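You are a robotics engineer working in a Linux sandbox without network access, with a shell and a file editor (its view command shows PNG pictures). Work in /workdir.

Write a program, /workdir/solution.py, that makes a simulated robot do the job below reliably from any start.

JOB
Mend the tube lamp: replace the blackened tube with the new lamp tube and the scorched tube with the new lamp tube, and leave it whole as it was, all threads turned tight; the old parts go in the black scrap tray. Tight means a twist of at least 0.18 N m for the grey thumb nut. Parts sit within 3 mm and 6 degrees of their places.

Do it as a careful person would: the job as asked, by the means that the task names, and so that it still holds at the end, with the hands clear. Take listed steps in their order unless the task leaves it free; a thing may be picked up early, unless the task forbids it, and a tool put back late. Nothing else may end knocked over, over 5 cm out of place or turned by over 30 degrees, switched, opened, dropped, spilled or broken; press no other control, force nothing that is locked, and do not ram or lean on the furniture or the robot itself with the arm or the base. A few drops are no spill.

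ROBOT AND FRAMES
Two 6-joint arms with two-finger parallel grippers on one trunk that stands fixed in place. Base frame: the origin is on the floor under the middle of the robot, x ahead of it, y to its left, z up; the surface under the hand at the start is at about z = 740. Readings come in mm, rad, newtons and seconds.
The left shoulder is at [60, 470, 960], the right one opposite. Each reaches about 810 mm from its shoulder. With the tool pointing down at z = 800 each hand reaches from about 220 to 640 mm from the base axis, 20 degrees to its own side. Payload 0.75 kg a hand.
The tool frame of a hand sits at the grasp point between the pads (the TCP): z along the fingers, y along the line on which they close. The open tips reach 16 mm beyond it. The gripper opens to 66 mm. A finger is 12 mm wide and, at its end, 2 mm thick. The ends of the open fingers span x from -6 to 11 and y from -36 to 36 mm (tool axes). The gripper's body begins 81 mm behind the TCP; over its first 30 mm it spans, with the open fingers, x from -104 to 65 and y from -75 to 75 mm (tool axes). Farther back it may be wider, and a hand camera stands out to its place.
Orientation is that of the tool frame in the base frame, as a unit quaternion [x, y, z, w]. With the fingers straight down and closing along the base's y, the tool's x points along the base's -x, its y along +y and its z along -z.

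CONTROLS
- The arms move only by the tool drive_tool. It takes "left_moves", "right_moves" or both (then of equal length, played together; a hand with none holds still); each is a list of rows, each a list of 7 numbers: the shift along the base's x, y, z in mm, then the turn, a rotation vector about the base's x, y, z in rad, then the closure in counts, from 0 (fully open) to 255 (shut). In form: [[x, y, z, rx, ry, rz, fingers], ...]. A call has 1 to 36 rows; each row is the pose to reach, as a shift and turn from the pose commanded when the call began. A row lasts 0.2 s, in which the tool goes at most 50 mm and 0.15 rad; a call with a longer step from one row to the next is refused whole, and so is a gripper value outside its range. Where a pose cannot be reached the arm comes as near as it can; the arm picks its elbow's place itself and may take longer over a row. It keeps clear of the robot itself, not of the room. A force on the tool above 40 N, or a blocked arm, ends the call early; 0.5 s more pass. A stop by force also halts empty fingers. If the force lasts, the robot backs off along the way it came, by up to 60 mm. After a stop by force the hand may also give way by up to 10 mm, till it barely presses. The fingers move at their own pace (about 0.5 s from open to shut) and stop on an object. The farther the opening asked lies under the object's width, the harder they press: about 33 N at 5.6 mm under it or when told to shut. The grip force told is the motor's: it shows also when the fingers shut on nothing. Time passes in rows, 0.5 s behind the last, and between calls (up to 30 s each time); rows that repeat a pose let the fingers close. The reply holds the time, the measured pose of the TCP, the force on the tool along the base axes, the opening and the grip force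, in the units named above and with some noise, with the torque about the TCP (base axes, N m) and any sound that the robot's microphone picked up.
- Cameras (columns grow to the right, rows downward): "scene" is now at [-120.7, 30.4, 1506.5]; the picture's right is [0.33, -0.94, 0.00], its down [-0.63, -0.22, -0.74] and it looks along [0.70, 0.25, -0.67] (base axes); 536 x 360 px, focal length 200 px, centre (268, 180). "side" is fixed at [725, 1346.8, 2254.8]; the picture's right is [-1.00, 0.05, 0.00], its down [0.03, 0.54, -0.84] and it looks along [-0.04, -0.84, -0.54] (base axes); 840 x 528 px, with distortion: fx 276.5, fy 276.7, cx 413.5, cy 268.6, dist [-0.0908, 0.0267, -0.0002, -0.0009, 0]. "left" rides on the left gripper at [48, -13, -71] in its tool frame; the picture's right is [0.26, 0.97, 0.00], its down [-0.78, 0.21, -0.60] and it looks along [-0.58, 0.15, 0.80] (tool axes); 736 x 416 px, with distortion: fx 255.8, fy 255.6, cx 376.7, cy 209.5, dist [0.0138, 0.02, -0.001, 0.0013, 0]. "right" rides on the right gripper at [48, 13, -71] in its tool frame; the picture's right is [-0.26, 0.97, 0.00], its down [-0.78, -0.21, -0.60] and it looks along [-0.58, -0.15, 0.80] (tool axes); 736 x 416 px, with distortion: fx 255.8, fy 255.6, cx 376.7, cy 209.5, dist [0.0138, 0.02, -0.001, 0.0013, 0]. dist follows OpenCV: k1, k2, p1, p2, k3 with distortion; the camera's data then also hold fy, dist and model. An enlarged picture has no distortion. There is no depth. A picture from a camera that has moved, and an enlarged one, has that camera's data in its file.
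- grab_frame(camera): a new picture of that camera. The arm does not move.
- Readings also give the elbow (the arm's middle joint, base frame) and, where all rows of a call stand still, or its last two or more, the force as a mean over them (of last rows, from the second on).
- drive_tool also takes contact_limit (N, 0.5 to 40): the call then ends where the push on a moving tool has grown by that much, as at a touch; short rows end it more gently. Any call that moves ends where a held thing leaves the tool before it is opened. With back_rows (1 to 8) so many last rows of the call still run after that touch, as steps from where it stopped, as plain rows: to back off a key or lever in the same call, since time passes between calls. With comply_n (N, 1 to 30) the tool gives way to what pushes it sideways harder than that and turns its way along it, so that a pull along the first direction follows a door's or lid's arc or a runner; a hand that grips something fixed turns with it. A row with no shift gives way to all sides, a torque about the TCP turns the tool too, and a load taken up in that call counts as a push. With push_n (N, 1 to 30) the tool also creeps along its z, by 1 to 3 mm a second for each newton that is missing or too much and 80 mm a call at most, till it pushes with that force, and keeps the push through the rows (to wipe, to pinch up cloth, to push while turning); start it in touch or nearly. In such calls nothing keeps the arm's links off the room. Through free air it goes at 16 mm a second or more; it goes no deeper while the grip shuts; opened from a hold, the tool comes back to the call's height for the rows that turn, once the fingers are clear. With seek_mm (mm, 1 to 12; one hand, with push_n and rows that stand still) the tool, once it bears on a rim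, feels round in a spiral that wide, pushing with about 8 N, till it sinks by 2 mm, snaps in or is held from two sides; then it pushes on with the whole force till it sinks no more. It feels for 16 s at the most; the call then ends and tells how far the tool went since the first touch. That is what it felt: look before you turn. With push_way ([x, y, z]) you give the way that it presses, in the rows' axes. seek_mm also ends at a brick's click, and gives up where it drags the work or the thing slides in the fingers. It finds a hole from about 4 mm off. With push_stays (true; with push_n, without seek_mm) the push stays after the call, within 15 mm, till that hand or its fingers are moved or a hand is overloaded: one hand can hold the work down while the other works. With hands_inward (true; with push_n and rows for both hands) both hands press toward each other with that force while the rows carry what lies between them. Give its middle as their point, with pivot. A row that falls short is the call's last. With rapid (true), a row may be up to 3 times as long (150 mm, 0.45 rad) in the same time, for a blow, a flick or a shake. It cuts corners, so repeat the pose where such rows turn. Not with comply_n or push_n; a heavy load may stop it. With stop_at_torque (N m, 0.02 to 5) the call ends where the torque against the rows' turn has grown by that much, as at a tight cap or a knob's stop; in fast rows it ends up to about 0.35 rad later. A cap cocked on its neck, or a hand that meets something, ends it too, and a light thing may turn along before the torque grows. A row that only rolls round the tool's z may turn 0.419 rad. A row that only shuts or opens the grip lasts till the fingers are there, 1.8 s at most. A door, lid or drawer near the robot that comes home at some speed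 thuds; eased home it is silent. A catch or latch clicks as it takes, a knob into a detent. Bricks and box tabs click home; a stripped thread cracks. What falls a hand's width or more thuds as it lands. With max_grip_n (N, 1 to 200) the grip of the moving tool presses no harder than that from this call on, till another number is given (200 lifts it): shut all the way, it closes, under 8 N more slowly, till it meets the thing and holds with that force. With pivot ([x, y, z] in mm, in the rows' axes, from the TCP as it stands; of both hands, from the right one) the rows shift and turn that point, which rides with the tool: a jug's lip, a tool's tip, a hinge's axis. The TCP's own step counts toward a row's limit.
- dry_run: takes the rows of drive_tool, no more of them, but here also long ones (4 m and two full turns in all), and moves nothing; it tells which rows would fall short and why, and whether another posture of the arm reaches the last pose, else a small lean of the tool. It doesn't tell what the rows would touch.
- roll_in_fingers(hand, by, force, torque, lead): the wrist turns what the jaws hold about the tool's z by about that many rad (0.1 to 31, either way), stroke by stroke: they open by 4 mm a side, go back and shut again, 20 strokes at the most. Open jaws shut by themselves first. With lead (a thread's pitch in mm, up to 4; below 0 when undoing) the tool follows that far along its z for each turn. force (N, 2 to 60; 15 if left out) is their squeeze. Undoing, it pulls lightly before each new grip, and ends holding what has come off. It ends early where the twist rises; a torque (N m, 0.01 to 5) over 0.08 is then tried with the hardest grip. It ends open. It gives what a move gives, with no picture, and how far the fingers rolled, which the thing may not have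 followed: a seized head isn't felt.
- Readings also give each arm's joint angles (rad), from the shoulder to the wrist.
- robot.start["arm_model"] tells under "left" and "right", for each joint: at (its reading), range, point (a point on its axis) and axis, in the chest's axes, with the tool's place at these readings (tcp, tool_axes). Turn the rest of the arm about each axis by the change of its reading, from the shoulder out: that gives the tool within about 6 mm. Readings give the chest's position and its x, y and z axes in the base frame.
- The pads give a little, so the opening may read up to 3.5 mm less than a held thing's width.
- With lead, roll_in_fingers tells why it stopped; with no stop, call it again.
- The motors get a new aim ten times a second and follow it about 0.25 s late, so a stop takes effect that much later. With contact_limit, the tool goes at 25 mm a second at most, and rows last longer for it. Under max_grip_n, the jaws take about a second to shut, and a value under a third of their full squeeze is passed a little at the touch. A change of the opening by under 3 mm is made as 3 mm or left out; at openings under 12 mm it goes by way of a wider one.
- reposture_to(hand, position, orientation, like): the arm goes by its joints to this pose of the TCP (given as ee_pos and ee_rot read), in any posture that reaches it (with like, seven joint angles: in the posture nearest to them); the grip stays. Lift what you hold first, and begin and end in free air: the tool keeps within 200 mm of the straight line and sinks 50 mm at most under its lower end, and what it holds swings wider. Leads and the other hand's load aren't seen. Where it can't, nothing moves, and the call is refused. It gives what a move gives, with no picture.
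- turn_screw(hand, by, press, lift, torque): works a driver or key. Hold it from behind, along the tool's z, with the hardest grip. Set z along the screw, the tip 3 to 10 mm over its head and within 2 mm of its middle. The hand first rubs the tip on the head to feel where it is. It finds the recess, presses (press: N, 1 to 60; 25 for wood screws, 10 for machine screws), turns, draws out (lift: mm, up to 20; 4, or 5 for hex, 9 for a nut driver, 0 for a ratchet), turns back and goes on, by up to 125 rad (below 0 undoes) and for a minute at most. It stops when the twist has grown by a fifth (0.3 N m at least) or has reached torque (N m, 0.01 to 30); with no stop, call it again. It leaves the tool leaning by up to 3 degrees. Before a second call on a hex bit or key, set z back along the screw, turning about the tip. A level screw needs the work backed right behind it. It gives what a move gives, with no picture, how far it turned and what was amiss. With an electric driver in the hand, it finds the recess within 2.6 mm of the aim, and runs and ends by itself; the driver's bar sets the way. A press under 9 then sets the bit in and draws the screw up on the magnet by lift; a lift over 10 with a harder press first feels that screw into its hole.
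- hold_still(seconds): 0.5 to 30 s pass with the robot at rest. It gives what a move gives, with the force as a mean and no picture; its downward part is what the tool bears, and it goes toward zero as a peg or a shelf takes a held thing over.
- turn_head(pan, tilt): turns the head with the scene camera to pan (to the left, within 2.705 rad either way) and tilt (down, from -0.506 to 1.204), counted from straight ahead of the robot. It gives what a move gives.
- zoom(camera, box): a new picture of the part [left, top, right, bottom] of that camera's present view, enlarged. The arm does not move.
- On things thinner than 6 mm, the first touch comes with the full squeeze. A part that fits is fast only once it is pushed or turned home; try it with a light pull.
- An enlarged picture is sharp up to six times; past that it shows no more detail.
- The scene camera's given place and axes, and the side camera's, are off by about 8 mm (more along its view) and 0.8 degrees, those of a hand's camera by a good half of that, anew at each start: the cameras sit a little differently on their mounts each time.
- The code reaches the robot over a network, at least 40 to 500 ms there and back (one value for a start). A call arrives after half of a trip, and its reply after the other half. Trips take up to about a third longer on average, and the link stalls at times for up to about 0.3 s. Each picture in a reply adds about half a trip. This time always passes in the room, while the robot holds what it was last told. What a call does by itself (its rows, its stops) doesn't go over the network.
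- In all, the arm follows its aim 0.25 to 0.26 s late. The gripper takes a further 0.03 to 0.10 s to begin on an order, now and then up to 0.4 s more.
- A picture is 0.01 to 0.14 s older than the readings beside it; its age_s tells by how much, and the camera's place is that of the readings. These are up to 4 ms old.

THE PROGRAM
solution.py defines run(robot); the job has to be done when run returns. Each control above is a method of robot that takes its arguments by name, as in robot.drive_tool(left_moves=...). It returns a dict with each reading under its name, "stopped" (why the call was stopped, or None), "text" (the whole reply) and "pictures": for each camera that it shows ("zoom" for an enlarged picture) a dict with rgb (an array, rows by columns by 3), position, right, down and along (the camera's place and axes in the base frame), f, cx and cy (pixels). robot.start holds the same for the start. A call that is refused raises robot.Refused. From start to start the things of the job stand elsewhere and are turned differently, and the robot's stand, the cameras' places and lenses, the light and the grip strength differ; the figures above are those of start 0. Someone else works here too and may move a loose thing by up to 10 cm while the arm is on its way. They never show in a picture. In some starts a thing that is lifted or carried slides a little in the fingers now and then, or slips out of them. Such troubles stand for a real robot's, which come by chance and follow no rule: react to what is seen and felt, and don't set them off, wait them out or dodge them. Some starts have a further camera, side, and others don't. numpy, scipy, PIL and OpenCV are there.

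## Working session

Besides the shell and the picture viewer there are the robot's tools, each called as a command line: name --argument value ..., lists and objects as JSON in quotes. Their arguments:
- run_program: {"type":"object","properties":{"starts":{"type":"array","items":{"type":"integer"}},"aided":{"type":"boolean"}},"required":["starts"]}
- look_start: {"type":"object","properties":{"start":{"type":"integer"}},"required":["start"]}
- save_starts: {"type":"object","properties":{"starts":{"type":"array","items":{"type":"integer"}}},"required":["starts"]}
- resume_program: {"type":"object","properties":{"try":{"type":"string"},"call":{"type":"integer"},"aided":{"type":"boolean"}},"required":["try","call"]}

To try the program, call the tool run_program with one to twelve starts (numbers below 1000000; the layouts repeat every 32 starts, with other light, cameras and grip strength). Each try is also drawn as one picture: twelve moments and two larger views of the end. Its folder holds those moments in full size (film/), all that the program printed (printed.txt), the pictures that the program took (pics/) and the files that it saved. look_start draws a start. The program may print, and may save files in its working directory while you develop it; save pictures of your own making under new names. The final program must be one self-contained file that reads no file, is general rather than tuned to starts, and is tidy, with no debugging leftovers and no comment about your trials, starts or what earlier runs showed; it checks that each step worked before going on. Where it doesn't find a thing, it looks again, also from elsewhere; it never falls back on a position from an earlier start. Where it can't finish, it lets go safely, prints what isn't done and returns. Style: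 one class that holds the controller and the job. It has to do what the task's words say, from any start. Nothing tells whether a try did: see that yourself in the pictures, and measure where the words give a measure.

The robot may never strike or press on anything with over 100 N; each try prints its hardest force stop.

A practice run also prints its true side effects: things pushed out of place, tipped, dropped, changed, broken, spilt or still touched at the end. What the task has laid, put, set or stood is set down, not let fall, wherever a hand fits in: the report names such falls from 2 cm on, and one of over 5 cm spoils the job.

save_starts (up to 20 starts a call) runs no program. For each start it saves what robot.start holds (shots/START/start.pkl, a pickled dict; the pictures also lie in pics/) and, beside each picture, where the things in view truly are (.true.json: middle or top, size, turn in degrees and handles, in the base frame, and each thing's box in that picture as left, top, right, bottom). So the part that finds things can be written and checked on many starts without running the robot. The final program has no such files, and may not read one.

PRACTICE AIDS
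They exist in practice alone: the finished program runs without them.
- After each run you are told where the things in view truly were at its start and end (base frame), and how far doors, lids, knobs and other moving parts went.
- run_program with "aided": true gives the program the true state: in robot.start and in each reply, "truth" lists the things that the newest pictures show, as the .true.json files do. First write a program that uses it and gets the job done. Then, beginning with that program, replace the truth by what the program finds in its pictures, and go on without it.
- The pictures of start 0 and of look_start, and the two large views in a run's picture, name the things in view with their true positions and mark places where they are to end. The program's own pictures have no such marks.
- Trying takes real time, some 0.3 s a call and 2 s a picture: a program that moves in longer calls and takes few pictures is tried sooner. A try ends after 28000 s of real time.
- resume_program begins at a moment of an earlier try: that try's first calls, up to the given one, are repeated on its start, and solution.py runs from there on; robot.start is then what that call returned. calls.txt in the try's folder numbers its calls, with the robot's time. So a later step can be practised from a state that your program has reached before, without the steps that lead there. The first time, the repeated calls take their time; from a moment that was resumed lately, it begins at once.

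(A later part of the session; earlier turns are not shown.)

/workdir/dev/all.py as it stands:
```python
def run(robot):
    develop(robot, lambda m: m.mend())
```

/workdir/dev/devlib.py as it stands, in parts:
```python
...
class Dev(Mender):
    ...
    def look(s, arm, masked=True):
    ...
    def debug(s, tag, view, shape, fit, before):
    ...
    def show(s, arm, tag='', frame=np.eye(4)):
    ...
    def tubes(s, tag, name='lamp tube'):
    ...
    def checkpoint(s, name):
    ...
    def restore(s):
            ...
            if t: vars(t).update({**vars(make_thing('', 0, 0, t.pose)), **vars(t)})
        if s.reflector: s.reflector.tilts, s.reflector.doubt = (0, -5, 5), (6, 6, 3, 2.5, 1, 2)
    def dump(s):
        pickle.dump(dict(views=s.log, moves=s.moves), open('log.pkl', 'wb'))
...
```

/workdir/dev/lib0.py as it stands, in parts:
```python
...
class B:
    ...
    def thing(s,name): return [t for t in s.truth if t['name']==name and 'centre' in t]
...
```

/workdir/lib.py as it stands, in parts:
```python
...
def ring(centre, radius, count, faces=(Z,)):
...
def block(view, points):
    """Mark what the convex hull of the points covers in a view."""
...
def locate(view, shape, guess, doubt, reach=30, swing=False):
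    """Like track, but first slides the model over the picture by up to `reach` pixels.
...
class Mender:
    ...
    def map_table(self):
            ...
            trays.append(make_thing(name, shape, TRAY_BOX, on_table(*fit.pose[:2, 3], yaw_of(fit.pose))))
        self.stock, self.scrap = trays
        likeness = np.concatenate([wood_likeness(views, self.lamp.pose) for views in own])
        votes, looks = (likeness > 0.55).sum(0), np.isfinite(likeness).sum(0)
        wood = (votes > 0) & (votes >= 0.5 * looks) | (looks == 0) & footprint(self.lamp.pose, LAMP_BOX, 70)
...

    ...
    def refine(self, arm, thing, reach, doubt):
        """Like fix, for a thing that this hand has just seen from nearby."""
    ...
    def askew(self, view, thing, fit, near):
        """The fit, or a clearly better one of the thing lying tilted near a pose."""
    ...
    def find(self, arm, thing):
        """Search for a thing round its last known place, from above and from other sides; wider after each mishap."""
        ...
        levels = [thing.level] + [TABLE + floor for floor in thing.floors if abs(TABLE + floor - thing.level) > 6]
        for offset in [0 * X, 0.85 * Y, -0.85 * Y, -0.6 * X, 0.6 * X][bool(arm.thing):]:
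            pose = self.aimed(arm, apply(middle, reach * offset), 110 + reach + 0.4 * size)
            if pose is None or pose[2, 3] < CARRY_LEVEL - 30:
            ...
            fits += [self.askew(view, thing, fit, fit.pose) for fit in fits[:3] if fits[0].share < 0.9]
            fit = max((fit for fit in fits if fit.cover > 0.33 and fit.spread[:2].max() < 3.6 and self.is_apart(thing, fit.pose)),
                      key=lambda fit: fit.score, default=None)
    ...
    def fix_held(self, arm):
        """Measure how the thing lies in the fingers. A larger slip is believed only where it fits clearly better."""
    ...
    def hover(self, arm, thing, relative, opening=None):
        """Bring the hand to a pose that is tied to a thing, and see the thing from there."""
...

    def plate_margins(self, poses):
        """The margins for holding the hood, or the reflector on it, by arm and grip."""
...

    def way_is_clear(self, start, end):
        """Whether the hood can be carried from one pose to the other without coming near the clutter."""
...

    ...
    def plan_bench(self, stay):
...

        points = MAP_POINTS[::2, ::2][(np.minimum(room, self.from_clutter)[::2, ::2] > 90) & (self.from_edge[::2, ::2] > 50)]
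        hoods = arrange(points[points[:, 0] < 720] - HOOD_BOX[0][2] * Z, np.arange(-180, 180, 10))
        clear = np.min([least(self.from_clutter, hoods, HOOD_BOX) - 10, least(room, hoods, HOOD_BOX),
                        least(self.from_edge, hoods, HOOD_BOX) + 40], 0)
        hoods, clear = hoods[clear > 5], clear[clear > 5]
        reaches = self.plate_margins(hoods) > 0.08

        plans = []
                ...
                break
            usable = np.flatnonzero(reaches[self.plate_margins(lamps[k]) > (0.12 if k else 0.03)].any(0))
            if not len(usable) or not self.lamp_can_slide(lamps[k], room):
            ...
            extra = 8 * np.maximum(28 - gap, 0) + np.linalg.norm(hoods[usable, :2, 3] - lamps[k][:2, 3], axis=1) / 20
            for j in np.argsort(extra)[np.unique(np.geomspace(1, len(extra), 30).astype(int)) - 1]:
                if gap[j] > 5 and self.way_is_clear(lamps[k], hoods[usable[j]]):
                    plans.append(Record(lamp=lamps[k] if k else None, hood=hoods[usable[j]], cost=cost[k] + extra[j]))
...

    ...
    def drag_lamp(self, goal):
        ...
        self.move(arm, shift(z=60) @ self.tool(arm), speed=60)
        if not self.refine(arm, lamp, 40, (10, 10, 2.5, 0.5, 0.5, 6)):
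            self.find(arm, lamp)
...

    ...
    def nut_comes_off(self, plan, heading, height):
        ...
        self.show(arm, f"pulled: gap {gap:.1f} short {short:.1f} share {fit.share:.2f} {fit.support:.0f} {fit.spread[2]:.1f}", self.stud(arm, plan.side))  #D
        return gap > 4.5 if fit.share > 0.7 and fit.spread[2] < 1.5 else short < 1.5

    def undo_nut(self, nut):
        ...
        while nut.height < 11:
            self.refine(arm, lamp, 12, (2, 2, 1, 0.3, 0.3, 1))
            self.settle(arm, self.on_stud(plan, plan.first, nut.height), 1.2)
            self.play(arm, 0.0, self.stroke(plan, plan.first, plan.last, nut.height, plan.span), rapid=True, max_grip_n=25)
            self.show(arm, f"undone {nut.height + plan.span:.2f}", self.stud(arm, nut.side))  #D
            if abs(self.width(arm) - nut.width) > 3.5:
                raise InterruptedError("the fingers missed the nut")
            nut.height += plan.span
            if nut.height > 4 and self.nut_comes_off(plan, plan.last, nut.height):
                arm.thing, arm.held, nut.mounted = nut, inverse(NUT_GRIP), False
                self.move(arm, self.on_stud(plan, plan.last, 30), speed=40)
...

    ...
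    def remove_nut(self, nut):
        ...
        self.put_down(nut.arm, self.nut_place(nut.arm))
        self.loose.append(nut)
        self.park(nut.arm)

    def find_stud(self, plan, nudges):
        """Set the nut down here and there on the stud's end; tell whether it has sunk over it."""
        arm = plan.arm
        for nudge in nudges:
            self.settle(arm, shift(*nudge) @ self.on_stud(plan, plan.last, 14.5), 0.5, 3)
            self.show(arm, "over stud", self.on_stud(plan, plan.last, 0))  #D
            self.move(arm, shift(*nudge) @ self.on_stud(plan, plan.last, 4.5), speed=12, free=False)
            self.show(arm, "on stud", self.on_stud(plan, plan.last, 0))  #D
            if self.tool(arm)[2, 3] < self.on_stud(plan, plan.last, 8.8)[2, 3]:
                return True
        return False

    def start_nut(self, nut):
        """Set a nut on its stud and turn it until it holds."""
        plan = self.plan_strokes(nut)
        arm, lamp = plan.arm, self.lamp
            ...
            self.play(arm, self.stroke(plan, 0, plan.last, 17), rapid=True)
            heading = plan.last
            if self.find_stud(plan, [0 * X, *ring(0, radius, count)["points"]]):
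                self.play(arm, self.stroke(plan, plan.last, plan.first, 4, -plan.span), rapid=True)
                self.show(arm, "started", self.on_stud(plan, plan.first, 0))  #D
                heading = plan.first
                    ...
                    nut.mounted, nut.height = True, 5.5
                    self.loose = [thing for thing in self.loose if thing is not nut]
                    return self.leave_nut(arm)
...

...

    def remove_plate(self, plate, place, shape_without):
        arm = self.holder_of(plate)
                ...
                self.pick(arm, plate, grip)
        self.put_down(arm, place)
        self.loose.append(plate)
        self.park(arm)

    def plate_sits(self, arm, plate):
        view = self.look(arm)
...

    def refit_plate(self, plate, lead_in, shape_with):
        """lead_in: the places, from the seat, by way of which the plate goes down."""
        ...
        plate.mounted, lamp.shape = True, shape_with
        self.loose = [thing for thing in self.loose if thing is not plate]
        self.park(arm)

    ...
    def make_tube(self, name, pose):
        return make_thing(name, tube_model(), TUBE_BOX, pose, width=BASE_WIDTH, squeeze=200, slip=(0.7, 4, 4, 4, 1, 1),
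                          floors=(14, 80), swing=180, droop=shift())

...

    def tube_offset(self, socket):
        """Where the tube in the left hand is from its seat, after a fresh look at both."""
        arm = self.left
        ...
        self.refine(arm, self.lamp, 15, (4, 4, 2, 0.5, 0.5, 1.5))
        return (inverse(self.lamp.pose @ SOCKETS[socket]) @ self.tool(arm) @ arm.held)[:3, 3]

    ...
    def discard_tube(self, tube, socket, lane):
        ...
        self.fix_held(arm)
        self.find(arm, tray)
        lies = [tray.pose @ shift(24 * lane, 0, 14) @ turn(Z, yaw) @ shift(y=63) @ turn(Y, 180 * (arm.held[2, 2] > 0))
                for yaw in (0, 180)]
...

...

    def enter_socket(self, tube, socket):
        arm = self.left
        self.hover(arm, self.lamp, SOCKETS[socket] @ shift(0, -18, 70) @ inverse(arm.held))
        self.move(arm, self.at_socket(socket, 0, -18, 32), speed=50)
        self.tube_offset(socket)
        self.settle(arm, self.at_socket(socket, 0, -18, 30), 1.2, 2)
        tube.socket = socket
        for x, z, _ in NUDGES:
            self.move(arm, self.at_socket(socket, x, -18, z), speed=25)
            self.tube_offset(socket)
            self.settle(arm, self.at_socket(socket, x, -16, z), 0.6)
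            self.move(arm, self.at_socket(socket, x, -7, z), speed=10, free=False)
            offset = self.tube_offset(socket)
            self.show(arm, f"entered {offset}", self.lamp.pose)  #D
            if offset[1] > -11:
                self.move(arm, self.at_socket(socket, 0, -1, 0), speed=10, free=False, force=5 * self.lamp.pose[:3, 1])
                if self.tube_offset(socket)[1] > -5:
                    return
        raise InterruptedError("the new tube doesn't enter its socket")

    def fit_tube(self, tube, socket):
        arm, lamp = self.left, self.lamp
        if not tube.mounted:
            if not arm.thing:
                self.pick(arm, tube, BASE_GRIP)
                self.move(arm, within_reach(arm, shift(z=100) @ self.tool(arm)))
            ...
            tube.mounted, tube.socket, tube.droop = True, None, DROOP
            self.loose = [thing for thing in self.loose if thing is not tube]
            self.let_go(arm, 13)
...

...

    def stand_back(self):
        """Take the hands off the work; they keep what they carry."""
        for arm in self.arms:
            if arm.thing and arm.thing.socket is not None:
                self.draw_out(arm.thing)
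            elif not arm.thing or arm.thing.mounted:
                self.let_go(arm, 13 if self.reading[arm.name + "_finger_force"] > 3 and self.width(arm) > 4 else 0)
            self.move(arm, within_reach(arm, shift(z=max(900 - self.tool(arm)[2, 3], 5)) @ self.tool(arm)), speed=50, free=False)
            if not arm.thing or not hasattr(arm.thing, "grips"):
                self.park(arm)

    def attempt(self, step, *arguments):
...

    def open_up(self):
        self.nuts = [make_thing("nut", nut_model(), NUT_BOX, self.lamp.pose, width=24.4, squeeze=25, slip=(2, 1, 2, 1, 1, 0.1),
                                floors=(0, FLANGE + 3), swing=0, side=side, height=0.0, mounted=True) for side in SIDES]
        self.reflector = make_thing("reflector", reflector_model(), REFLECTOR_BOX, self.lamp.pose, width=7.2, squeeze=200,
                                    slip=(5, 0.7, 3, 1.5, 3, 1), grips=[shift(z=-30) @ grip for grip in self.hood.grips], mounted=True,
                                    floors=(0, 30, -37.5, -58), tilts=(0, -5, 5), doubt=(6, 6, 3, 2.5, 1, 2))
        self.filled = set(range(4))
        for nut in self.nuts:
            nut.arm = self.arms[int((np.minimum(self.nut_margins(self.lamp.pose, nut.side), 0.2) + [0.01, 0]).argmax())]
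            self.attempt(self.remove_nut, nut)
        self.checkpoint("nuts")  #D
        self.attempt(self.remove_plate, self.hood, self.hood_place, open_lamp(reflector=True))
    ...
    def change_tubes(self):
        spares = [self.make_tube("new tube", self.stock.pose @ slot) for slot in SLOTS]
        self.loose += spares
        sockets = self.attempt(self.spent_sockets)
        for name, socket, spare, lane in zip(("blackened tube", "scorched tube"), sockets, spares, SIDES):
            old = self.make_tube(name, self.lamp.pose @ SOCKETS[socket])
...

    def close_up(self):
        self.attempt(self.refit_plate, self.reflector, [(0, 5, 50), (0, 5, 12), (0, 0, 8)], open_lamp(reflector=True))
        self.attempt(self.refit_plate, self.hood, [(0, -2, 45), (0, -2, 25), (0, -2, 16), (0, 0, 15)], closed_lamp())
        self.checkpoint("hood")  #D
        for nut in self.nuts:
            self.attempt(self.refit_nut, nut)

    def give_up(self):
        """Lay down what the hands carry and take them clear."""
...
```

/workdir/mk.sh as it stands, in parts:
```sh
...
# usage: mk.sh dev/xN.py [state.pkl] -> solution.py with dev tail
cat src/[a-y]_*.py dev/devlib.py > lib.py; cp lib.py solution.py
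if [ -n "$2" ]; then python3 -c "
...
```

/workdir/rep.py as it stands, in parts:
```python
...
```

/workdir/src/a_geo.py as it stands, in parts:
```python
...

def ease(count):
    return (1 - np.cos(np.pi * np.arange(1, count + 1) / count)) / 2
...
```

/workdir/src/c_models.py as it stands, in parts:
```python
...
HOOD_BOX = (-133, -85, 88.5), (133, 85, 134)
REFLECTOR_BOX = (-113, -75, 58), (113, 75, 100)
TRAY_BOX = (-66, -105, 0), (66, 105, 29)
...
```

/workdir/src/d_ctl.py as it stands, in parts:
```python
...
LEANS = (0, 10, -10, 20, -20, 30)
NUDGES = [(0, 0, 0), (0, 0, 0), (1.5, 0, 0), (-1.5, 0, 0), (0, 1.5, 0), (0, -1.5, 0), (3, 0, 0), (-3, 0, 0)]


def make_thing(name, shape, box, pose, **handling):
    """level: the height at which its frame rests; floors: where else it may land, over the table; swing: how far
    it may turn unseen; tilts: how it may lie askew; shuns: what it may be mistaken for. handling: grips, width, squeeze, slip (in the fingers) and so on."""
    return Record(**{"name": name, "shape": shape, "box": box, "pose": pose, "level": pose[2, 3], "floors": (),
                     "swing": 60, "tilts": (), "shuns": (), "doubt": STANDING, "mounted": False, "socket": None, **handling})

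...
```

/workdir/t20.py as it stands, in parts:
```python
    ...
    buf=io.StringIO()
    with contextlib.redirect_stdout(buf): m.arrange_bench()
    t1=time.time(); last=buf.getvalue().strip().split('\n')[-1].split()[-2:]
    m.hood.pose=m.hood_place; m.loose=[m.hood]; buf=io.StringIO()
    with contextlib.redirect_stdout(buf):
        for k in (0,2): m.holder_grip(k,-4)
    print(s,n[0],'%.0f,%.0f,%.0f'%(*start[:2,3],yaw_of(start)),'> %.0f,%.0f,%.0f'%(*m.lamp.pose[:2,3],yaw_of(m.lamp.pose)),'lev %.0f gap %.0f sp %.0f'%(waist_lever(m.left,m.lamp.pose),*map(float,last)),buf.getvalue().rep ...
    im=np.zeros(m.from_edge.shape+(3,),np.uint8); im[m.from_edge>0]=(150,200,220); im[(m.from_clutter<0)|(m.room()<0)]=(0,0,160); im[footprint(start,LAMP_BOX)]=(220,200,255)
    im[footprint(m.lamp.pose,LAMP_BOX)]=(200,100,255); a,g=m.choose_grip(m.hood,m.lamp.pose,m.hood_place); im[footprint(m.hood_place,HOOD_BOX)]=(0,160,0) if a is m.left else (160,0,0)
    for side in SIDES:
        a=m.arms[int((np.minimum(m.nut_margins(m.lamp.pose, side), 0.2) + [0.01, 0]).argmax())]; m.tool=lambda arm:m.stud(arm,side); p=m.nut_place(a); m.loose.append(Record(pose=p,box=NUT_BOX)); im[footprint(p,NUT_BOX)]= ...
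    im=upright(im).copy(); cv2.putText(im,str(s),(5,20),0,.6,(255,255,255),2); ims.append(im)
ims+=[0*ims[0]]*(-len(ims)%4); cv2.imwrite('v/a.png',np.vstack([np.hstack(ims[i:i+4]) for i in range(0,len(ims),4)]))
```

```bash
cd /workdir; cat > e.py <<'E'
from rep import *
A,B,C,D,E,F,G=['src/%s.py'%n for n in 'a_geo b_vision c_models d_ctl e_find f_plan g_job'.split()]
rep(E,'''for offset in [0 * X, 0.85 * Y, -0.85 * Y, -0.6 * X, 0.6 * X][bool(arm.thing):]:
            pose = self.aimed(arm, apply(middle, reach * offset), 110 + reach + 0.4 * size)''',
'''beside = [side * arm.sign * Y for side in (230, 170, -230, -170)]
        for offset in beside if arm.thing else reach * np.array([0 * X, 0.85 * Y, -0.85 * Y, -0.6 * X, 0.6 * X]):
            pose = self.aimed(arm, apply(middle, offset), 110 + reach + 0.4 * size)''')
rep(E,'fit.cover > 0.33 and','fit.cover > thing.cover and')
rep(D,'"shuns": (),','"shuns": (), "cover": 0.33,')
rep(D,'''    """level: the height at which its frame rests; floors: where else it may land, over the table; swing: how far
    it may turn unseen; tilts: how it may lie askew; shuns: what it may be mistaken for. handling: grips, width, squeeze, slip (in the fingers) and so on."""''',
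'''    """level: the height at which its frame rests; floors: where else it may land, over the table; swing: how far
    it may turn unseen; tilts: how it may lie askew; shuns: what it may be mistaken for; cover: how much of it
    a search has to see. handling: grips, width, squeeze, slip (in the fingers) and so on."""''')
rep(E,'        self.stock, self.scrap = trays\n','        self.stock, self.scrap = trays\n        self.scrap.cover = 0.5\n')
rep(D,'''NUDGES = [(0, 0, 0), (0, 0, 0), (1.5, 0, 0), (-1.5, 0, 0), (0, 1.5, 0), (0, -1.5, 0), (3, 0, 0), (-3, 0, 0)]
''','''NUDGES = np.array([0 * X, 0 * X, Y, -Y, X, -X])
TILTS = [angle * axis for axis in (X, Y) for angle in (-16, -6, 6, 16)]

# The ways into the seats, as poses and pushes. The reflector goes in by one corner, and is squared by the seat's walls.
HOOD_WAY = [(tipped(0, -1, 36), 0 * X), (tipped(0, -1, 24), 0 * X), (tipped(0, -1, 14), 0 * X), (tipped(0, 0, -3), 0 * X)]
REFLECTOR_WAY = [(tipped(1.2, 3.5, 14, 2.7, 2), 0 * X), (tipped(1.2, 3.5, 5, 2.7, 2), 0 * X),
                 (tipped(-1.5, 3.5, 5, 2.7, 2), -2.5 * X), (tipped(-1, 3.5, 1, 2.7, -0.5), -1.5 * X),
                 (tipped(0, -2, 1, 2.7), -3 * Y), (tipped(0, -1, -3), -1.5 * Y)]
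''')
# planning
rep(F,'''        points = MAP_POINTS[::2, ::2][(np.minimum(room, self.from_clutter)[::2, ::2] > 90) & (self.from_edge[::2, ::2] > 50)]
        hoods = arrange(points[points[:, 0] < 720] - HOOD_BOX[0][2] * Z, np.arange(-180, 180, 10))
        clear = np.min([least(self.from_clutter, hoods, HOOD_BOX) - 10, least(room, hoods, HOOD_BOX),
                        least(self.from_edge, hoods, HOOD_BOX) + 40], 0)
        hoods, clear = hoods[clear > 5], clear[clear > 5]
        reaches = self.plate_margins(hoods) > 0.08
''','''        hoods, clear = self.plate_places(self.hood, room, 40)
        reaches = self.plate_margins(self.hood, hoods) > 0.08
''')
rep(F,'self.plate_margins(lamps[k])','self.plate_margins(self.hood, lamps[k])')
rep(F,'self.way_is_clear(lamps[k],','self.way_is_clear(self.hood, lamps[k],')
rep(F,'''            for j in np.argsort(extra)[np.unique(np.geomspace(1, len(extra), 30).astype(int)) - 1]:
''','''            for j in shortlist(extra):
''')
rep(A,'''def ease(''','''def shortlist(costs):
    """Some indices by rising cost, close together among the cheapest and ever farther apart."""
    return np.argsort(costs)[np.unique(np.geomspace(1, len(costs), 30).astype(int)) - 1] if len(costs) else []


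def ease(''')
meth(F,'plate_margins','''
    def plate_margins(self, plate, poses):
        """The margins for holding the hood or the reflector, by arm and grip."""
        return np.array([self.lifted_margin(arm, poses @ grip, 70) for arm in self.arms for grip in plate.grips])

    def plate_places(self, plate, room, overhang):
        """The poses in which a plate can lie on the table, and how clear of other things each is."""
        points = MAP_POINTS[::2, ::2][(np.minimum(room, self.from_clutter)[::2, ::2] > 80) & (self.from_edge[::2, ::2] > 50)]
        places = arrange(points[points[:, 0] < 720] - plate.box[0][2] * Z, np.arange(-180, 180, 10))
        clear = np.min([least(self.from_clutter, places, plate.box) - 10, least(room, places, plate.box),
                        least(self.from_edge, places, plate.box) + overhang], 0)
        return places[clear > 5], clear[clear > 5]
''')
meth(F,'way_is_clear','''
    def way_is_clear(self, plate, start, end):
        """Whether a plate can be carried from one pose to the other without coming near the clutter."""
        arm, grip = self.choose_grip(plate, start, end)
        path = self.route(arm, solve(arm, start @ grip) - arm.offsets, end @ grip, 200, 1)
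        poses = np.array([forward(arm, q + arm.offsets) for q in path]) @ inverse(grip)
        return least(self.from_clutter, poses, plate.box).min() > 15
''')
meth(F,'nut_place','''
    def reflector_place(self):
        """Where the reflector can wait: on the table if there is room, else on the hood."""
        plate, lamp = self.reflector, resting(self.lamp)
        places, clear = self.plate_places(plate, self.room(self.lamp, Record(pose=self.hood.place, box=HOOD_BOX)), 0)
        reached = (self.plate_margins(plate, places) > 0.08)[self.plate_margins(plate, lamp) > 0.03].any(0)
        places, clear = places[reached], clear[reached]
        for k in shortlist(8 * np.maximum(30 - clear, 0) + np.linalg.norm(places[:, :2, 3] - lamp[:2, 3], axis=1) / 20):
            if clear[k] > 10 and self.way_is_clear(plate, lamp, places[k]):
                print("reflector place", places[k][:2, 3], clear[k].round())  #D
                return places[k]
        return None

    def nut_place(self, arm):
        """A bare spot near the arm's hand where a nut is out of the way."""
        plates = [Record(pose=plate.place, box=plate.box) for plate in (self.hood, self.reflector) if plate.place is not None]
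        clear = np.min([self.room(*plates) - 45, self.from_edge - 35, self.from_clutter - 110,
                        depths(~footprint(self.lamp.pose, LAMP_BOX)) - 110], 0)[::2, ::2]
        places = facing(arm, arrange(MAP_POINTS[::2, ::2].reshape(-1, 3), [0]))
        worth = np.minimum(np.minimum(clear.ravel(), 50 * (self.lifted_margin(arm, places @ NUT_GRIP, 80) - 0.1)), 15)
        print("nut place", worth.max().round())  #D
        return places[(worth - np.linalg.norm(places[:, :3, 3] - self.tool(arm)[:3, 3], axis=1) / 100).argmax()]
''')
# job
meth(G,'arrange_bench','''
    def make_plate(self, name, shape, box, grip_level, **handling):
        return make_thing(name, shape, box, self.lamp.pose, squeeze=200, mounted=True, slip=(5, 0.7, 3, 1.5, 3, 1), tilts=TILTS,
                          grips=[pinch(grip_level * Z, heading, lean) for heading in (0, 180) for lean in LEANS],
                          shuns=(self.stock, self.scrap), **handling)

    def arrange_bench(self):
        """Bring the lamp to where the arms can work on it, if it isn't there, and choose places for its plates."""
        self.hood = self.make_plate("hood", hood_model(), HOOD_BOX, 119, width=17.5, floors=(0, -88.5), way=HOOD_WAY,
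                                    bare=open_lamp(reflector=True), covered=closed_lamp())
        self.reflector = self.make_plate("reflector", reflector_model(), REFLECTOR_BOX, 88.5, width=7.2, floors=(0, 30, -37.5, -57),
                                         way=REFLECTOR_WAY, bare=open_lamp(range(4)), covered=self.hood.bare)
        self.home = self.lamp.pose
        for stay in (50, 150, 250, 1e4):
            plan = self.plan_bench(stay)
            print("plan", None if plan.lamp is None else difference(plan.lamp, resting(self.lamp)), plan.hood[:2, 3], plan.gap, plan.spare)  #D
            if plan.lamp is None:
                break
            self.attempt(self.drag_lamp, plan.lamp)
        self.hood.place = plan.hood
        self.reflector.place = self.reflector_place()
''')
rep(C,'REFLECTOR_BOX = (-113, -75, 58), (113, 75, 100)','REFLECTOR_BOX = (-113, -75, 57), (113, 75, 99)')
rep(G,'''        if not self.refine(arm, lamp, 40, (10, 10, 2.5, 0.5, 0.5, 6)):''','''        if not self.refine(arm, lamp, 40, (10, 10, 2.5, 0.5, 0.5, 6)):''')
rep(G,'''        return gap > 4.5 if fit.share > 0.7 and fit.spread[2] < 1.5 else short < 1.5
''','''        return (gap if fit.share > 0.7 and fit.spread[2] < 2.5 else 5) - 2 * max(short, 0) > 2
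''')
rep(G,'''            if abs(self.width(arm) - nut.width) > 3.5:
                raise InterruptedError("the fingers missed the nut")
            nut.height += plan.span
''','''            if abs(self.width(arm) - nut.width) > 3.5:
                nut.pose, nut.mounted = self.stud(arm, nut.side), nut.height < 4 or self.width(arm) > 8
                raise InterruptedError("the fingers missed the nut")
            nut.height += plan.span
''')
meth(G,'find_stud','''
    def find_stud(self, plan, nudges):
        """Set the nut down here and there on the stud's end; give its height once it has sunk over it, else None."""
        arm, top = plan.arm, 12.0
        for nudge in nudges:
            self.settle(arm, shift(*nudge) @ self.on_stud(plan, plan.last, top + 3), 0.5, 3)
            self.show(arm, "over stud", self.on_stud(plan, plan.last, 0))  #D
            self.move(arm, shift(*nudge) @ self.on_stud(plan, plan.last, 4.5), speed=12, free=False)
            self.show(arm, "on stud", self.on_stud(plan, plan.last, 0))  #D
            height = difference(self.tool(arm), self.on_stud(plan, plan.last, 0))[2]
            if height < top - 2.6:
                return height
            top = max(top, height)
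        return None
''')
rep(G,'''            heading = plan.last
            if self.find_stud(plan, [0 * X, *ring(0, radius, count)["points"]]):
                self.play(arm, self.stroke(plan, plan.last, plan.first, 4, -plan.span), rapid=True)
''','''            self.refine(arm, lamp, 12, (2, 2, 1, 0.3, 0.3, 1))
            heading, height = plan.last, self.find_stud(plan, [0 * X, *ring(0, radius, count)["points"]])
            if height is not None:
                self.play(arm, self.stroke(plan, plan.last, plan.first, min(height, 7) - 3.2, -plan.span), rapid=True)
''')
meth(G,'remove_plate','''
    def remove_plate(self, plate):
        arm = self.holder_of(plate)
        place = resting(self.hood) @ shift(z=52) if plate.place is None else plate.place
        if not arm:
            arm, grip = self.choose_grip(plate, self.lamp.pose if plate.mounted else plate.pose, place)
            if plate.mounted:
                self.close_in(arm, self.lamp, grip, plate.width + 22)
                plate.pose = self.lamp.pose
                self.grasp(arm, plate)
                plate.mounted, self.lamp.shape = False, plate.bare
                self.move(arm, shift(z=24) @ self.tool(arm), shift(z=60) @ self.tool(arm), speed=25, free=False)
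                self.fix_held(arm)
            else:
                self.pick(arm, plate, grip)
        self.put_down(arm, place)
        self.loose.append(plate)
        self.park(arm)
''')
meth(G,'plate_sits','''
    def plate_offset(self, arm, plate):
        """How far a plate is seen from its seat, with what is left of the doubt about that."""
        view, lamp = self.look(arm), shift(z=arm.rise) @ resting(self.lamp)
        part = self.askew(view, plate, locate(view, plate.shape, lamp, (4, 4, 3, 1, 1.5, 1.5), 12), lamp)
        block(view, apply(part.pose, corners(*np.array(plate.box) + [[-1, -1, 25], [1, 1, -14]])))
        frame = locate(view, open_lamp(), lamp, (2, 2, 1, 0.3, 0.3, 1), 12)
        off = about(-90 * Z, inverse(frame.pose) @ part.pose)
        print("   sits", off[:3, 3], np.degrees(rotvec(off)), frame.spread[:3], part.spread[:3], f"{frame.share:.2f} {frame.support:.0f} {part.share:.2f}")  #D
        self.debug("sits", view, open_lamp(), frame, part.pose)  #D
        return np.r_[off[:3, 3], np.degrees(rotvec(off))], frame.spread + part.spread

    def plate_sits(self, arm, plate):
        """Take the hand up from a plate, and see on the way whether it lies level and all the way down."""
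        looks = []
        for rise in (24, 30):
            self.move(arm, shift(z=rise) @ self.tool(arm), speed=60)
            looks.append(self.plate_offset(arm, plate))
        off, doubt = np.mean(looks, 0)
        self.tubes("sits", "lamp reflector")  #D
        return (abs(off) < 2 + 2 * doubt).all() and off[2] < 0.6 + 1.5 * doubt[2]

    def seat_plate(self, arm, plate, nudge):
        """Lead a plate along its way into the seat; tell whether it went all the way down."""
        self.fix_held(arm)
        seat = levelled(self.lamp.pose, FLANGE * Z) @ shift(*nudge)
        goals = [seat @ pose @ inverse(arm.held) for pose, _ in plate.way]
        self.move(arm, goals[0], speed=25, free=False)
        self.settle(arm, goals[0], 0.7, 3)
        self.show(arm, f"lead {about(-90 * Z, inverse(seat) @ self.tool(arm) @ arm.held)[:3, 3]}", seat)  #D
        for goal, (_, push) in list(zip(goals, plate.way))[1:]:
            self.move(arm, goal, speed=12, spin=0.1, free=False, force=seat[:3, :3] @ push)
            o = about(-90 * Z, inverse(seat) @ self.tool(arm) @ arm.held); self.show(arm, f"way {o[:3, 3]} {np.degrees(rotvec(o))} short {self.tool(arm)[2, 3] - goal[2, 3]:.1f}", seat)  #D
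            if self.tool(arm)[2, 3] > goal[2, 3] + 5.5:
                self.move(arm, shift(z=5) @ goals[0], speed=25, free=False)
                return False
        return True
''')
meth(G,'refit_plate','''
    def refit_plate(self, plate):
        """Put a plate back. It hides the lamp from the hand, so the lamp is looked at beforehand."""
        lamp = self.lamp
        if self.holder_of(plate):
            self.remove_plate(plate)
        arm, grip = self.choose_grip(plate, plate.pose, lamp.pose)
        self.hover(arm, lamp, shift(z=45) @ grip, plate.width + 22)
        rise = arm.rise
        self.pick(arm, plate, grip)
        self.travel(arm, lamp.pose @ shift(z=55) @ inverse(arm.held))
        if not any(self.seat_plate(arm, plate, nudge) for nudge in 1.4 * NUDGES):
            raise InterruptedError(f"the {plate.name} doesn't go down")
        self.let_go(arm)
        plate.level, arm.rise = TABLE, rise
        self.loose = [thing for thing in self.loose if thing is not plate]
        if not self.plate_sits(arm, plate):
            raise InterruptedError(f"the {plate.name} doesn't sit in its place")
        plate.mounted, lamp.shape = True, plate.covered
        self.park(arm)
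''')
rep(G,'''        self.put_down(arm, place)
        self.loose.append(plate)
''','''        self.put_down(arm, place)
        self.set_loose(plate, True)
''')
rep(G,'self.loose = [thing for thing in self.loose if thing is not plate]','self.set_loose(plate, False)')
rep(G,'self.loose = [thing for thing in self.loose if thing is not nut]','self.set_loose(nut, False)')
rep(G,'self.loose = [thing for thing in self.loose if thing is not tube]','self.set_loose(tube, False)')
rep(G,'self.loose.append(nut)','self.set_loose(nut, True)')
rep(G,'''    def stand_back(self):''','''    def set_loose(self, thing, loose):
        """Note whether a thing lies about on the table."""
        self.loose = [other for other in self.loose if other is not thing] + [thing] * loose

    def withdraw(self, arm):
        """Take a hand off the work; it keeps what it carries."""
        if arm.thing and arm.thing.socket is not None:
            self.draw_out(arm.thing)
        elif not arm.thing or arm.thing.mounted:
            self.let_go(arm, 13 if self.reading[arm.name + "_finger_force"] > 3 and self.width(arm) > 4 else 0)
        self.move(arm, within_reach(arm, shift(z=max(900 - self.tool(arm)[2, 3], 5)) @ self.tool(arm)), speed=50, free=False)
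        if not arm.thing or not hasattr(arm.thing, "grips"):
            self.park(arm)

    def stand_back(self):''')
meth(G,'stand_back','''
    def stand_back(self):
        """Withdraw both hands; the right one goes first if the left can't."""
        try:
            self.withdraw(self.left)
        except InterruptedError:
            self.withdraw(self.right)
            self.withdraw(self.left)
        else:
            self.withdraw(self.right)
''')
meth(G,'open_up','''
    def open_up(self):
        self.nuts = [make_thing("nut", nut_model(), NUT_BOX, self.lamp.pose, width=24.4, squeeze=25, slip=(2, 1, 2, 1, 1, 0.1),
                                floors=(0, FLANGE + 3), swing=0, side=side, height=0.0, mounted=True) for side in SIDES]
        for nut in self.nuts:
            nut.arm = self.arms[int((np.minimum(self.nut_margins(self.lamp.pose, nut.side), 0.2) + [0.01, 0]).argmax())]
            self.attempt(self.remove_nut, nut)
        self.checkpoint("nuts")  #D
        for plate in (self.hood, self.reflector):
            self.attempt(self.remove_plate, plate)
''')
rep(G,'''        self.loose += spares
''','''        self.loose += spares
        self.filled = set(range(4))
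''')
meth(G,'close_up','''
    def close_up(self):
        for plate in (self.reflector, self.hood):
            self.attempt(self.refit_plate, plate)
            self.checkpoint(plate.name)  #D
        for nut in self.nuts:
            self.attempt(self.refit_nut, nut)
''')
# tubes
rep(G,'floors=(14, 80), swing=180, droop=shift())','floors=(14, 80), swing=180, tilts=[-10 * X, 10 * X], droop=shift())')
rep(G,'''        self.find(arm, tray)
        ends =''','''        self.set_loose(tube, True)
        self.find(arm, tray)
        ends =''')
meth(G,'enter_socket','''
    def enter_socket(self, tube, socket):
        """Lead the plug into its socket, which leaves it little play in height; the aim learns from each miss."""
        arm, aim, plug = self.left, 0 * X, 13 * Y
        self.hover(arm, self.lamp, SOCKETS[socket] @ shift(0, -18, 70) @ inverse(arm.held))
        self.move(arm, self.at_socket(socket, 0, -18, 32), speed=50)
        self.tube_offset(socket)
        self.settle(arm, self.at_socket(socket, 0, -18, 30), 1.2, 2)
        tube.socket = socket
        self.move(arm, self.at_socket(socket, 0, -18, 1), speed=25)
        self.tube_offset(socket)
        for x, z, _ in np.repeat(NUDGES * [1.5, 0.8, 0], 2, 0):
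            target = np.array([x, 0, z + 0.3])
            self.move(arm, self.at_socket(socket, *target + aim - 21 * Y), speed=20, free=False)
            for y, gain in ((-14, 0.8), (-6, 0.4)):
                self.move(arm, self.at_socket(socket, *target + aim + y * Y), speed=10, free=False)
                offset = self.tube_offset(socket, plug)
                self.show(arm, f"entering {offset} aim {aim}", self.lamp.pose)  #D
                aim = np.clip(aim - gain * (offset - target) * [1, 0, 1], -4, 4)
            if offset[1] > -9:
                self.move(arm, self.at_socket(socket, 0, -1, 0), speed=10, free=False, force=5 * self.lamp.pose[:3, 1])
                if self.tube_offset(socket)[1] > -5:
                    return
        raise InterruptedError("the new tube doesn't enter its socket")
''')
rep(G,'''    def tube_offset(self, socket):
        """Where the tube in the left hand is from its seat, after a fresh look at both."""''','''    def tube_offset(self, socket, point=0 * X):
        """Where a point of the tube in the left hand is from its seat, after a fresh look at both."""''')
rep(G,'return (inverse(self.lamp.pose @ SOCKETS[socket]) @ self.tool(arm) @ arm.held)[:3, 3]','return apply(inverse(self.lamp.pose @ SOCKETS[socket]) @ self.tool(arm) @ arm.held, point) - point')
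rep('dev/devlib.py','''        if s.reflector: s.reflector.tilts, s.reflector.doubt = (0, -5, 5), (6, 6, 3, 2.5, 1, 2)
''','''        if s.reflector: s.reflector.way, s.hood.way = REFLECTOR_WAY, HOOD_WAY
''')
s=open('t20.py').read()
s=s.replace("last=buf.getvalue().strip().split('\\n')[-1].split()[-2:]","L=buf.getvalue().strip().split('\\n'); last=[l for l in L if l.startswith('plan')][-1].split()[-2:]; rp=[l for l in L if l.startswith('refl')]")
s=s.replace("m.hood.pose=m.hood_place; m.loose=[m.hood]","m.hood_place=m.hood.pose=m.hood.place; m.loose=[m.hood]").replace("buf.getvalue().replace('\\n','').replace('holder','|').replace(' ','').replace('.]',']'),'%.0f/%.0fs'%(t1-t0,time.time()-t1))","rp and rp[0].split()[-1],end=' ')")
s=s.replace("    for side in SIDES:\n","    if rp: a,g=m.choose_grip(m.reflector,m.lamp.pose,m.reflector.place); im[footprint(m.reflector.place,REFLECTOR_BOX)]=(100,230,100) if a is m.left else (250,120,120)\n    for side in SIDES:\n")
s=s.replace("p=m.nut_place(a);","buf=io.StringIO(); sys.stdout=buf; p=m.nut_place(a); sys.stdout=sys.__stdout__; print(buf.getvalue().split()[-1],end='\\n' if side>0 else ' ');")
s=s.replace("-len(ims)%4","-len(ims)%4")
open('t20.py','w').write(s)
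E
python3 e.py && ./mk.sh dev/all.py && time ./py t20.py
```

```text
0 0 417,84,-110 > 417,84,-110 lev 244 gap 29 sp 12 30.0 15.0 15.0
1 1 383,66,-88 > 396,93,-106 lev 270 gap 29 sp 13 32.0 15.0 15.0
2 1 349,171,-94 > 352,168,-102 lev 236 gap 21 sp 10 [] 15.0 13.0
3 1 373,-78,-96 > 396,29,-114 lev 267 gap 33 sp 8 25.0 15.0 15.0
4 1 386,36,-89 > 439,103,-107 lev 242 gap 30 sp 12 [] 15.0 15.0
5 1 416,99,-72 > 429,56,-110 lev 266 gap 21 sp 8 [] 15.0 15.0
6 1 384,55,-92 > 397,62,-110 lev 270 gap 29 sp 21 27.0 15.0 15.0
7 1 431,-78,-89 > 384,19,-117 lev 259 gap 32 sp 9 20.0 15.0 15.0
8 1 354,-14,-88 > 377,63,-116 lev 223 gap 29 sp 20 15.0 15.0 15.0
9 1 491,285,-104 > 414,122,-102 lev 269 gap 29 sp 10 [] 15.0 15.0
10 1 408,87,-94 > 401,84,-112 lev 231 gap 29 sp 25 18.0 15.0 15.0
11 0 443,143,-142 > 443,143,-142 lev 103 gap 21 sp 21 [] 15.0 15.0
12 1 421,66,-102 > 424,63,-110 lev 260 gap 29 sp 14 [] 15.0 15.0
13 1 385,26,-79 > 358,33,-117 lev 257 gap 28 sp 18 [] 15.0 15.0
14 1 460,146,-86 > 423,123,-104 lev 247 gap 30 sp 10 [] 15.0 15.0
15 0 404,119,-107 > 404,119,-107 lev 237 gap 20 sp 12 32.0 15.0 15.0
16 1 403,131,-125 > 416,168,-123 lev 62 gap 29 sp 13 [] 15.0 15.0
17 1 458,146,-77 > 421,93,-115 lev 193 gap 30 sp 14 23.0 15.0 15.0
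18 1 402,223,-106 > 355,120,-104 lev 268 gap 35 sp 13 15.0 15.0 13.0
19 0 433,104,-118 > 433,104,-118 lev 145 gap 32 sp 1 30.0 15.0 15.0
20 1 404,365,-83 > 327,162,-91 lev 303 gap 30 sp 12 [] 15.0 15.0
21 0 376,123,-97 > 376,123,-97 lev 304 gap 32 sp 13 20.0 15.0 14.0
22 1 433,188,-65 > 456,85,-103 lev 285 gap 30 sp 8 [] 15.0 15.0
23 1 452,207,-137 > 445,74,-135 lev 10 gap 25 sp 20 27.0 15.0 15.0
24 1 392,79,-80 > 395,76,-108 lev 268 gap 20 sp 25 [] 15.0 15.0
25 1 388,167,-77 > 391,154,-105 lev 222 gap 29 sp 10 [] 15.0 15.0
26 1 434,64,-67 > 437,61,-115 lev 208 gap 33 sp 12 30.0 15.0 15.0
27 1 445,117,-48 > 428,84,-116 lev 186 gap 21 sp 18 22.0 15.0 15.0
28 1 435,83,-35 > 358,120,-103 lev 275 gap 29 sp 9 15.0 15.0 10.0
29 1 445,138,-56 > 418,145,-114 lev 149 gap 10 sp 10 [] 15.0 15.0
30 1 456,45,-42 > 419,82,-110 lev 241 gap 29 sp 14 14.0 15.0 15.0
31 1 400,26,-98 > 403,33,-116 lev 245 gap 29 sp 10 [] 15.0 15.0
real	3m50.225s
user	3m32.915s
sys	0m17.426s
```

```bash
cd /workdir; python3 -c "
import cv2
im=cv2.imread('v/a.png'); print(im.shape); cv2.imwrite('v/a.png',cv2.resize(im,None,fx=.8,fy=.8,interpolation=cv2.INTER_AREA))"; ./mk.sh dev/all.py; python3 -m pyflakes lib.py 2>/dev/null | head
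```

```text
(1200, 1360, 3)
```

View /workdir/v/a.png

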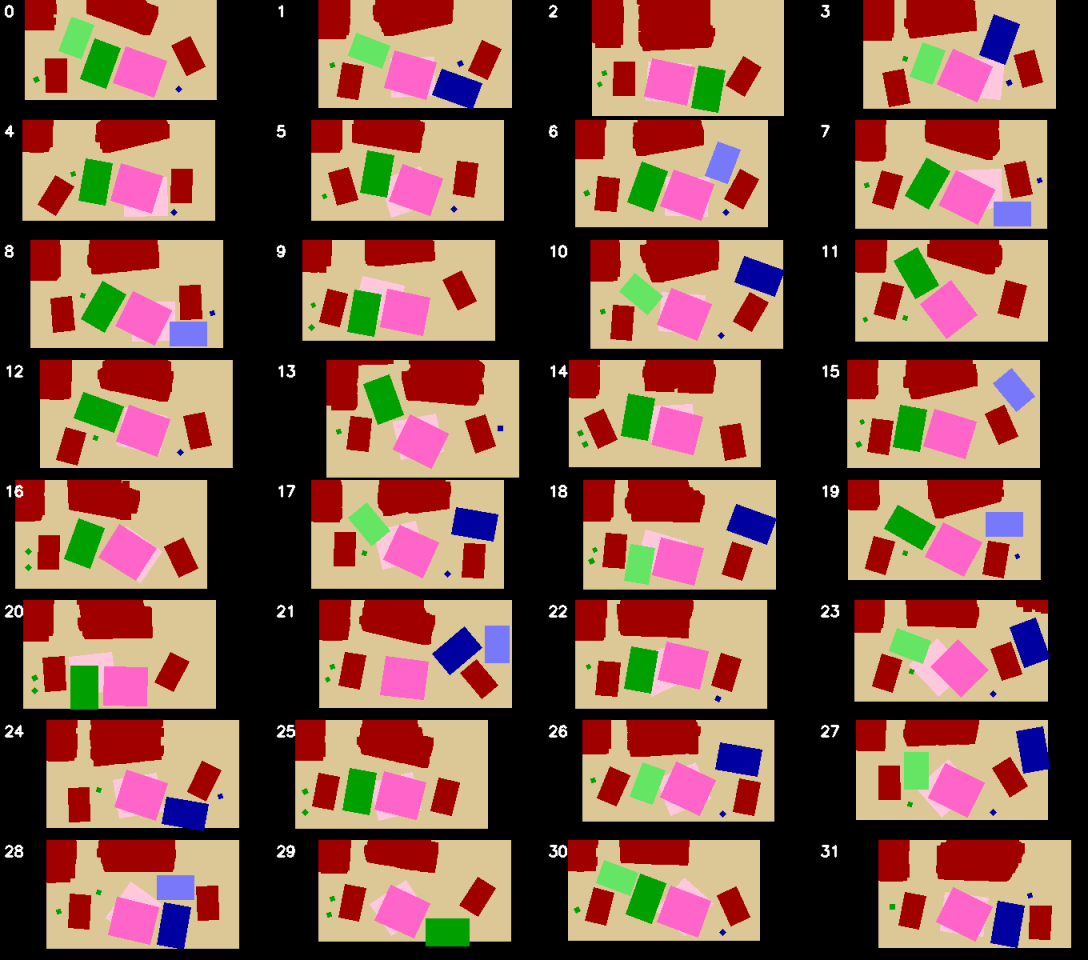

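```bash
cd /workdir; cat > chk.py <<'E'
import ast,builtins,sys,symtable,re
src=open(sys.argv[1]).read(); tree=ast.parse(src); top=symtable.symtable(src,'x','exec')
g={s.get_name() for s in top.get_symbols() if s.is_assigned() or s.is_imported() or s.is_namespace()}|set(dir(builtins))
used=set()
def walk(t):
    for s in t.get_symbols():
        if s.is_referenced() and (s.is_global() or t is top):
            used.add(s.get_name())
            if s.get_name() not in g: print('undefined',s.get_name(),t.get_name())
        if t.get_type()=='function' and s.is_local() and not s.is_referenced() and s.get_name() not in('_','self','.0') and not any(s.get_name() in [x.get_name() for x in c.get_symbols()] for c in t.get_children()): print('unused local',s.get_name(),t.get_name())
    for c in t.get_children(): walk(c)
walk(top)
print('unused globals',g-used-set(dir(builtins)))
defs={n.name:n for c in tree.body if isinstance(c,ast.ClassDef) for n in c.body if isinstance(n,ast.FunctionDef)}
fns={n.name:n for n in tree.body if isinstance(n,ast.FunctionDef)}
attrs={n.attr for n in ast.walk(tree) if isinstance(n,ast.Attribute) and isinstance(n.ctx,ast.Store)}
seen=set()
def arity(d,n,k):
    if any(isinstance(a,ast.Starred) for a in n.args) or any(x.arg is None for x in n.keywords): return
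    a=d.args; lo=len(a.args)-len(a.defaults)-k; hi=99 if a.vararg else len(a.args)-k
    kw=[x.arg for x in n.keywords if x.arg in [p.arg for p in a.args]]
    if not lo<=len(n.args)+len(kw)<=hi: print('arity',d.name,n.lineno)
for n in ast.walk(tree):
    if isinstance(n,ast.Attribute) and isinstance(n.value,ast.Name) and n.value.id=='self':
        seen.add(n.attr)
        if n.attr not in defs and n.attr not in attrs: print('no attr',n.attr,n.lineno)
    if isinstance(n,ast.Call):
        f=n.func
        if isinstance(f,ast.Attribute) and isinstance(f.value,ast.Name) and f.value.id=='self' and f.attr in defs: arity(defs[f.attr],n,1)
        if isinstance(f,ast.Name) and f.id in fns: arity(fns[f.id],n,0)
print('unused methods',set(defs)-seen)
E
python3 chk.py solution.py; grep -n "hood_place\|levelled(" src/*.py | cut -c1-120
```

```text
unused local side find_edges
unused local score search
unused local label wood_likeness
unused local width finger_hulls
unused local blade finger_hulls
unused local root finger_hulls
unused local offset moved
unused local goal press
unused local arm map_table
unused local view askew
unused local near askew
unused local yaws find
unused local place holder_margin
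unused local brace holder_grip
unused local lamps nut_margins
unused local side nut_margins
unused local plate plate_margins
unused local poses plate_margins
unused local step lamp_can_slide
unused local grip_level make_plate
unused local plan stroke
unused local height stroke
unused local rise stroke
unused local lane discard_tube
unused local t __getattr__
unused local name tubes
undefined STATE restore
unused globals {'time', 'NUT_RADIUS', 'run', 'wrap'}
unused methods {'__init__', 'dump', 'restore', 'mend'}
src/a_geo.py:85:def levelled(pose, point):
src/d_ctl.py:35:    pose = levelled(thing.pose, thing.shape.centre)
src/e_find.py:145:                thing.pose, level = fit.pose, levelled(fit.pose, thing.shape.centre)[2, 3]
src/g_job.py:292:        seat = levelled(self.lamp.pose, FLANGE * Z) @ shift(*nudge)
```

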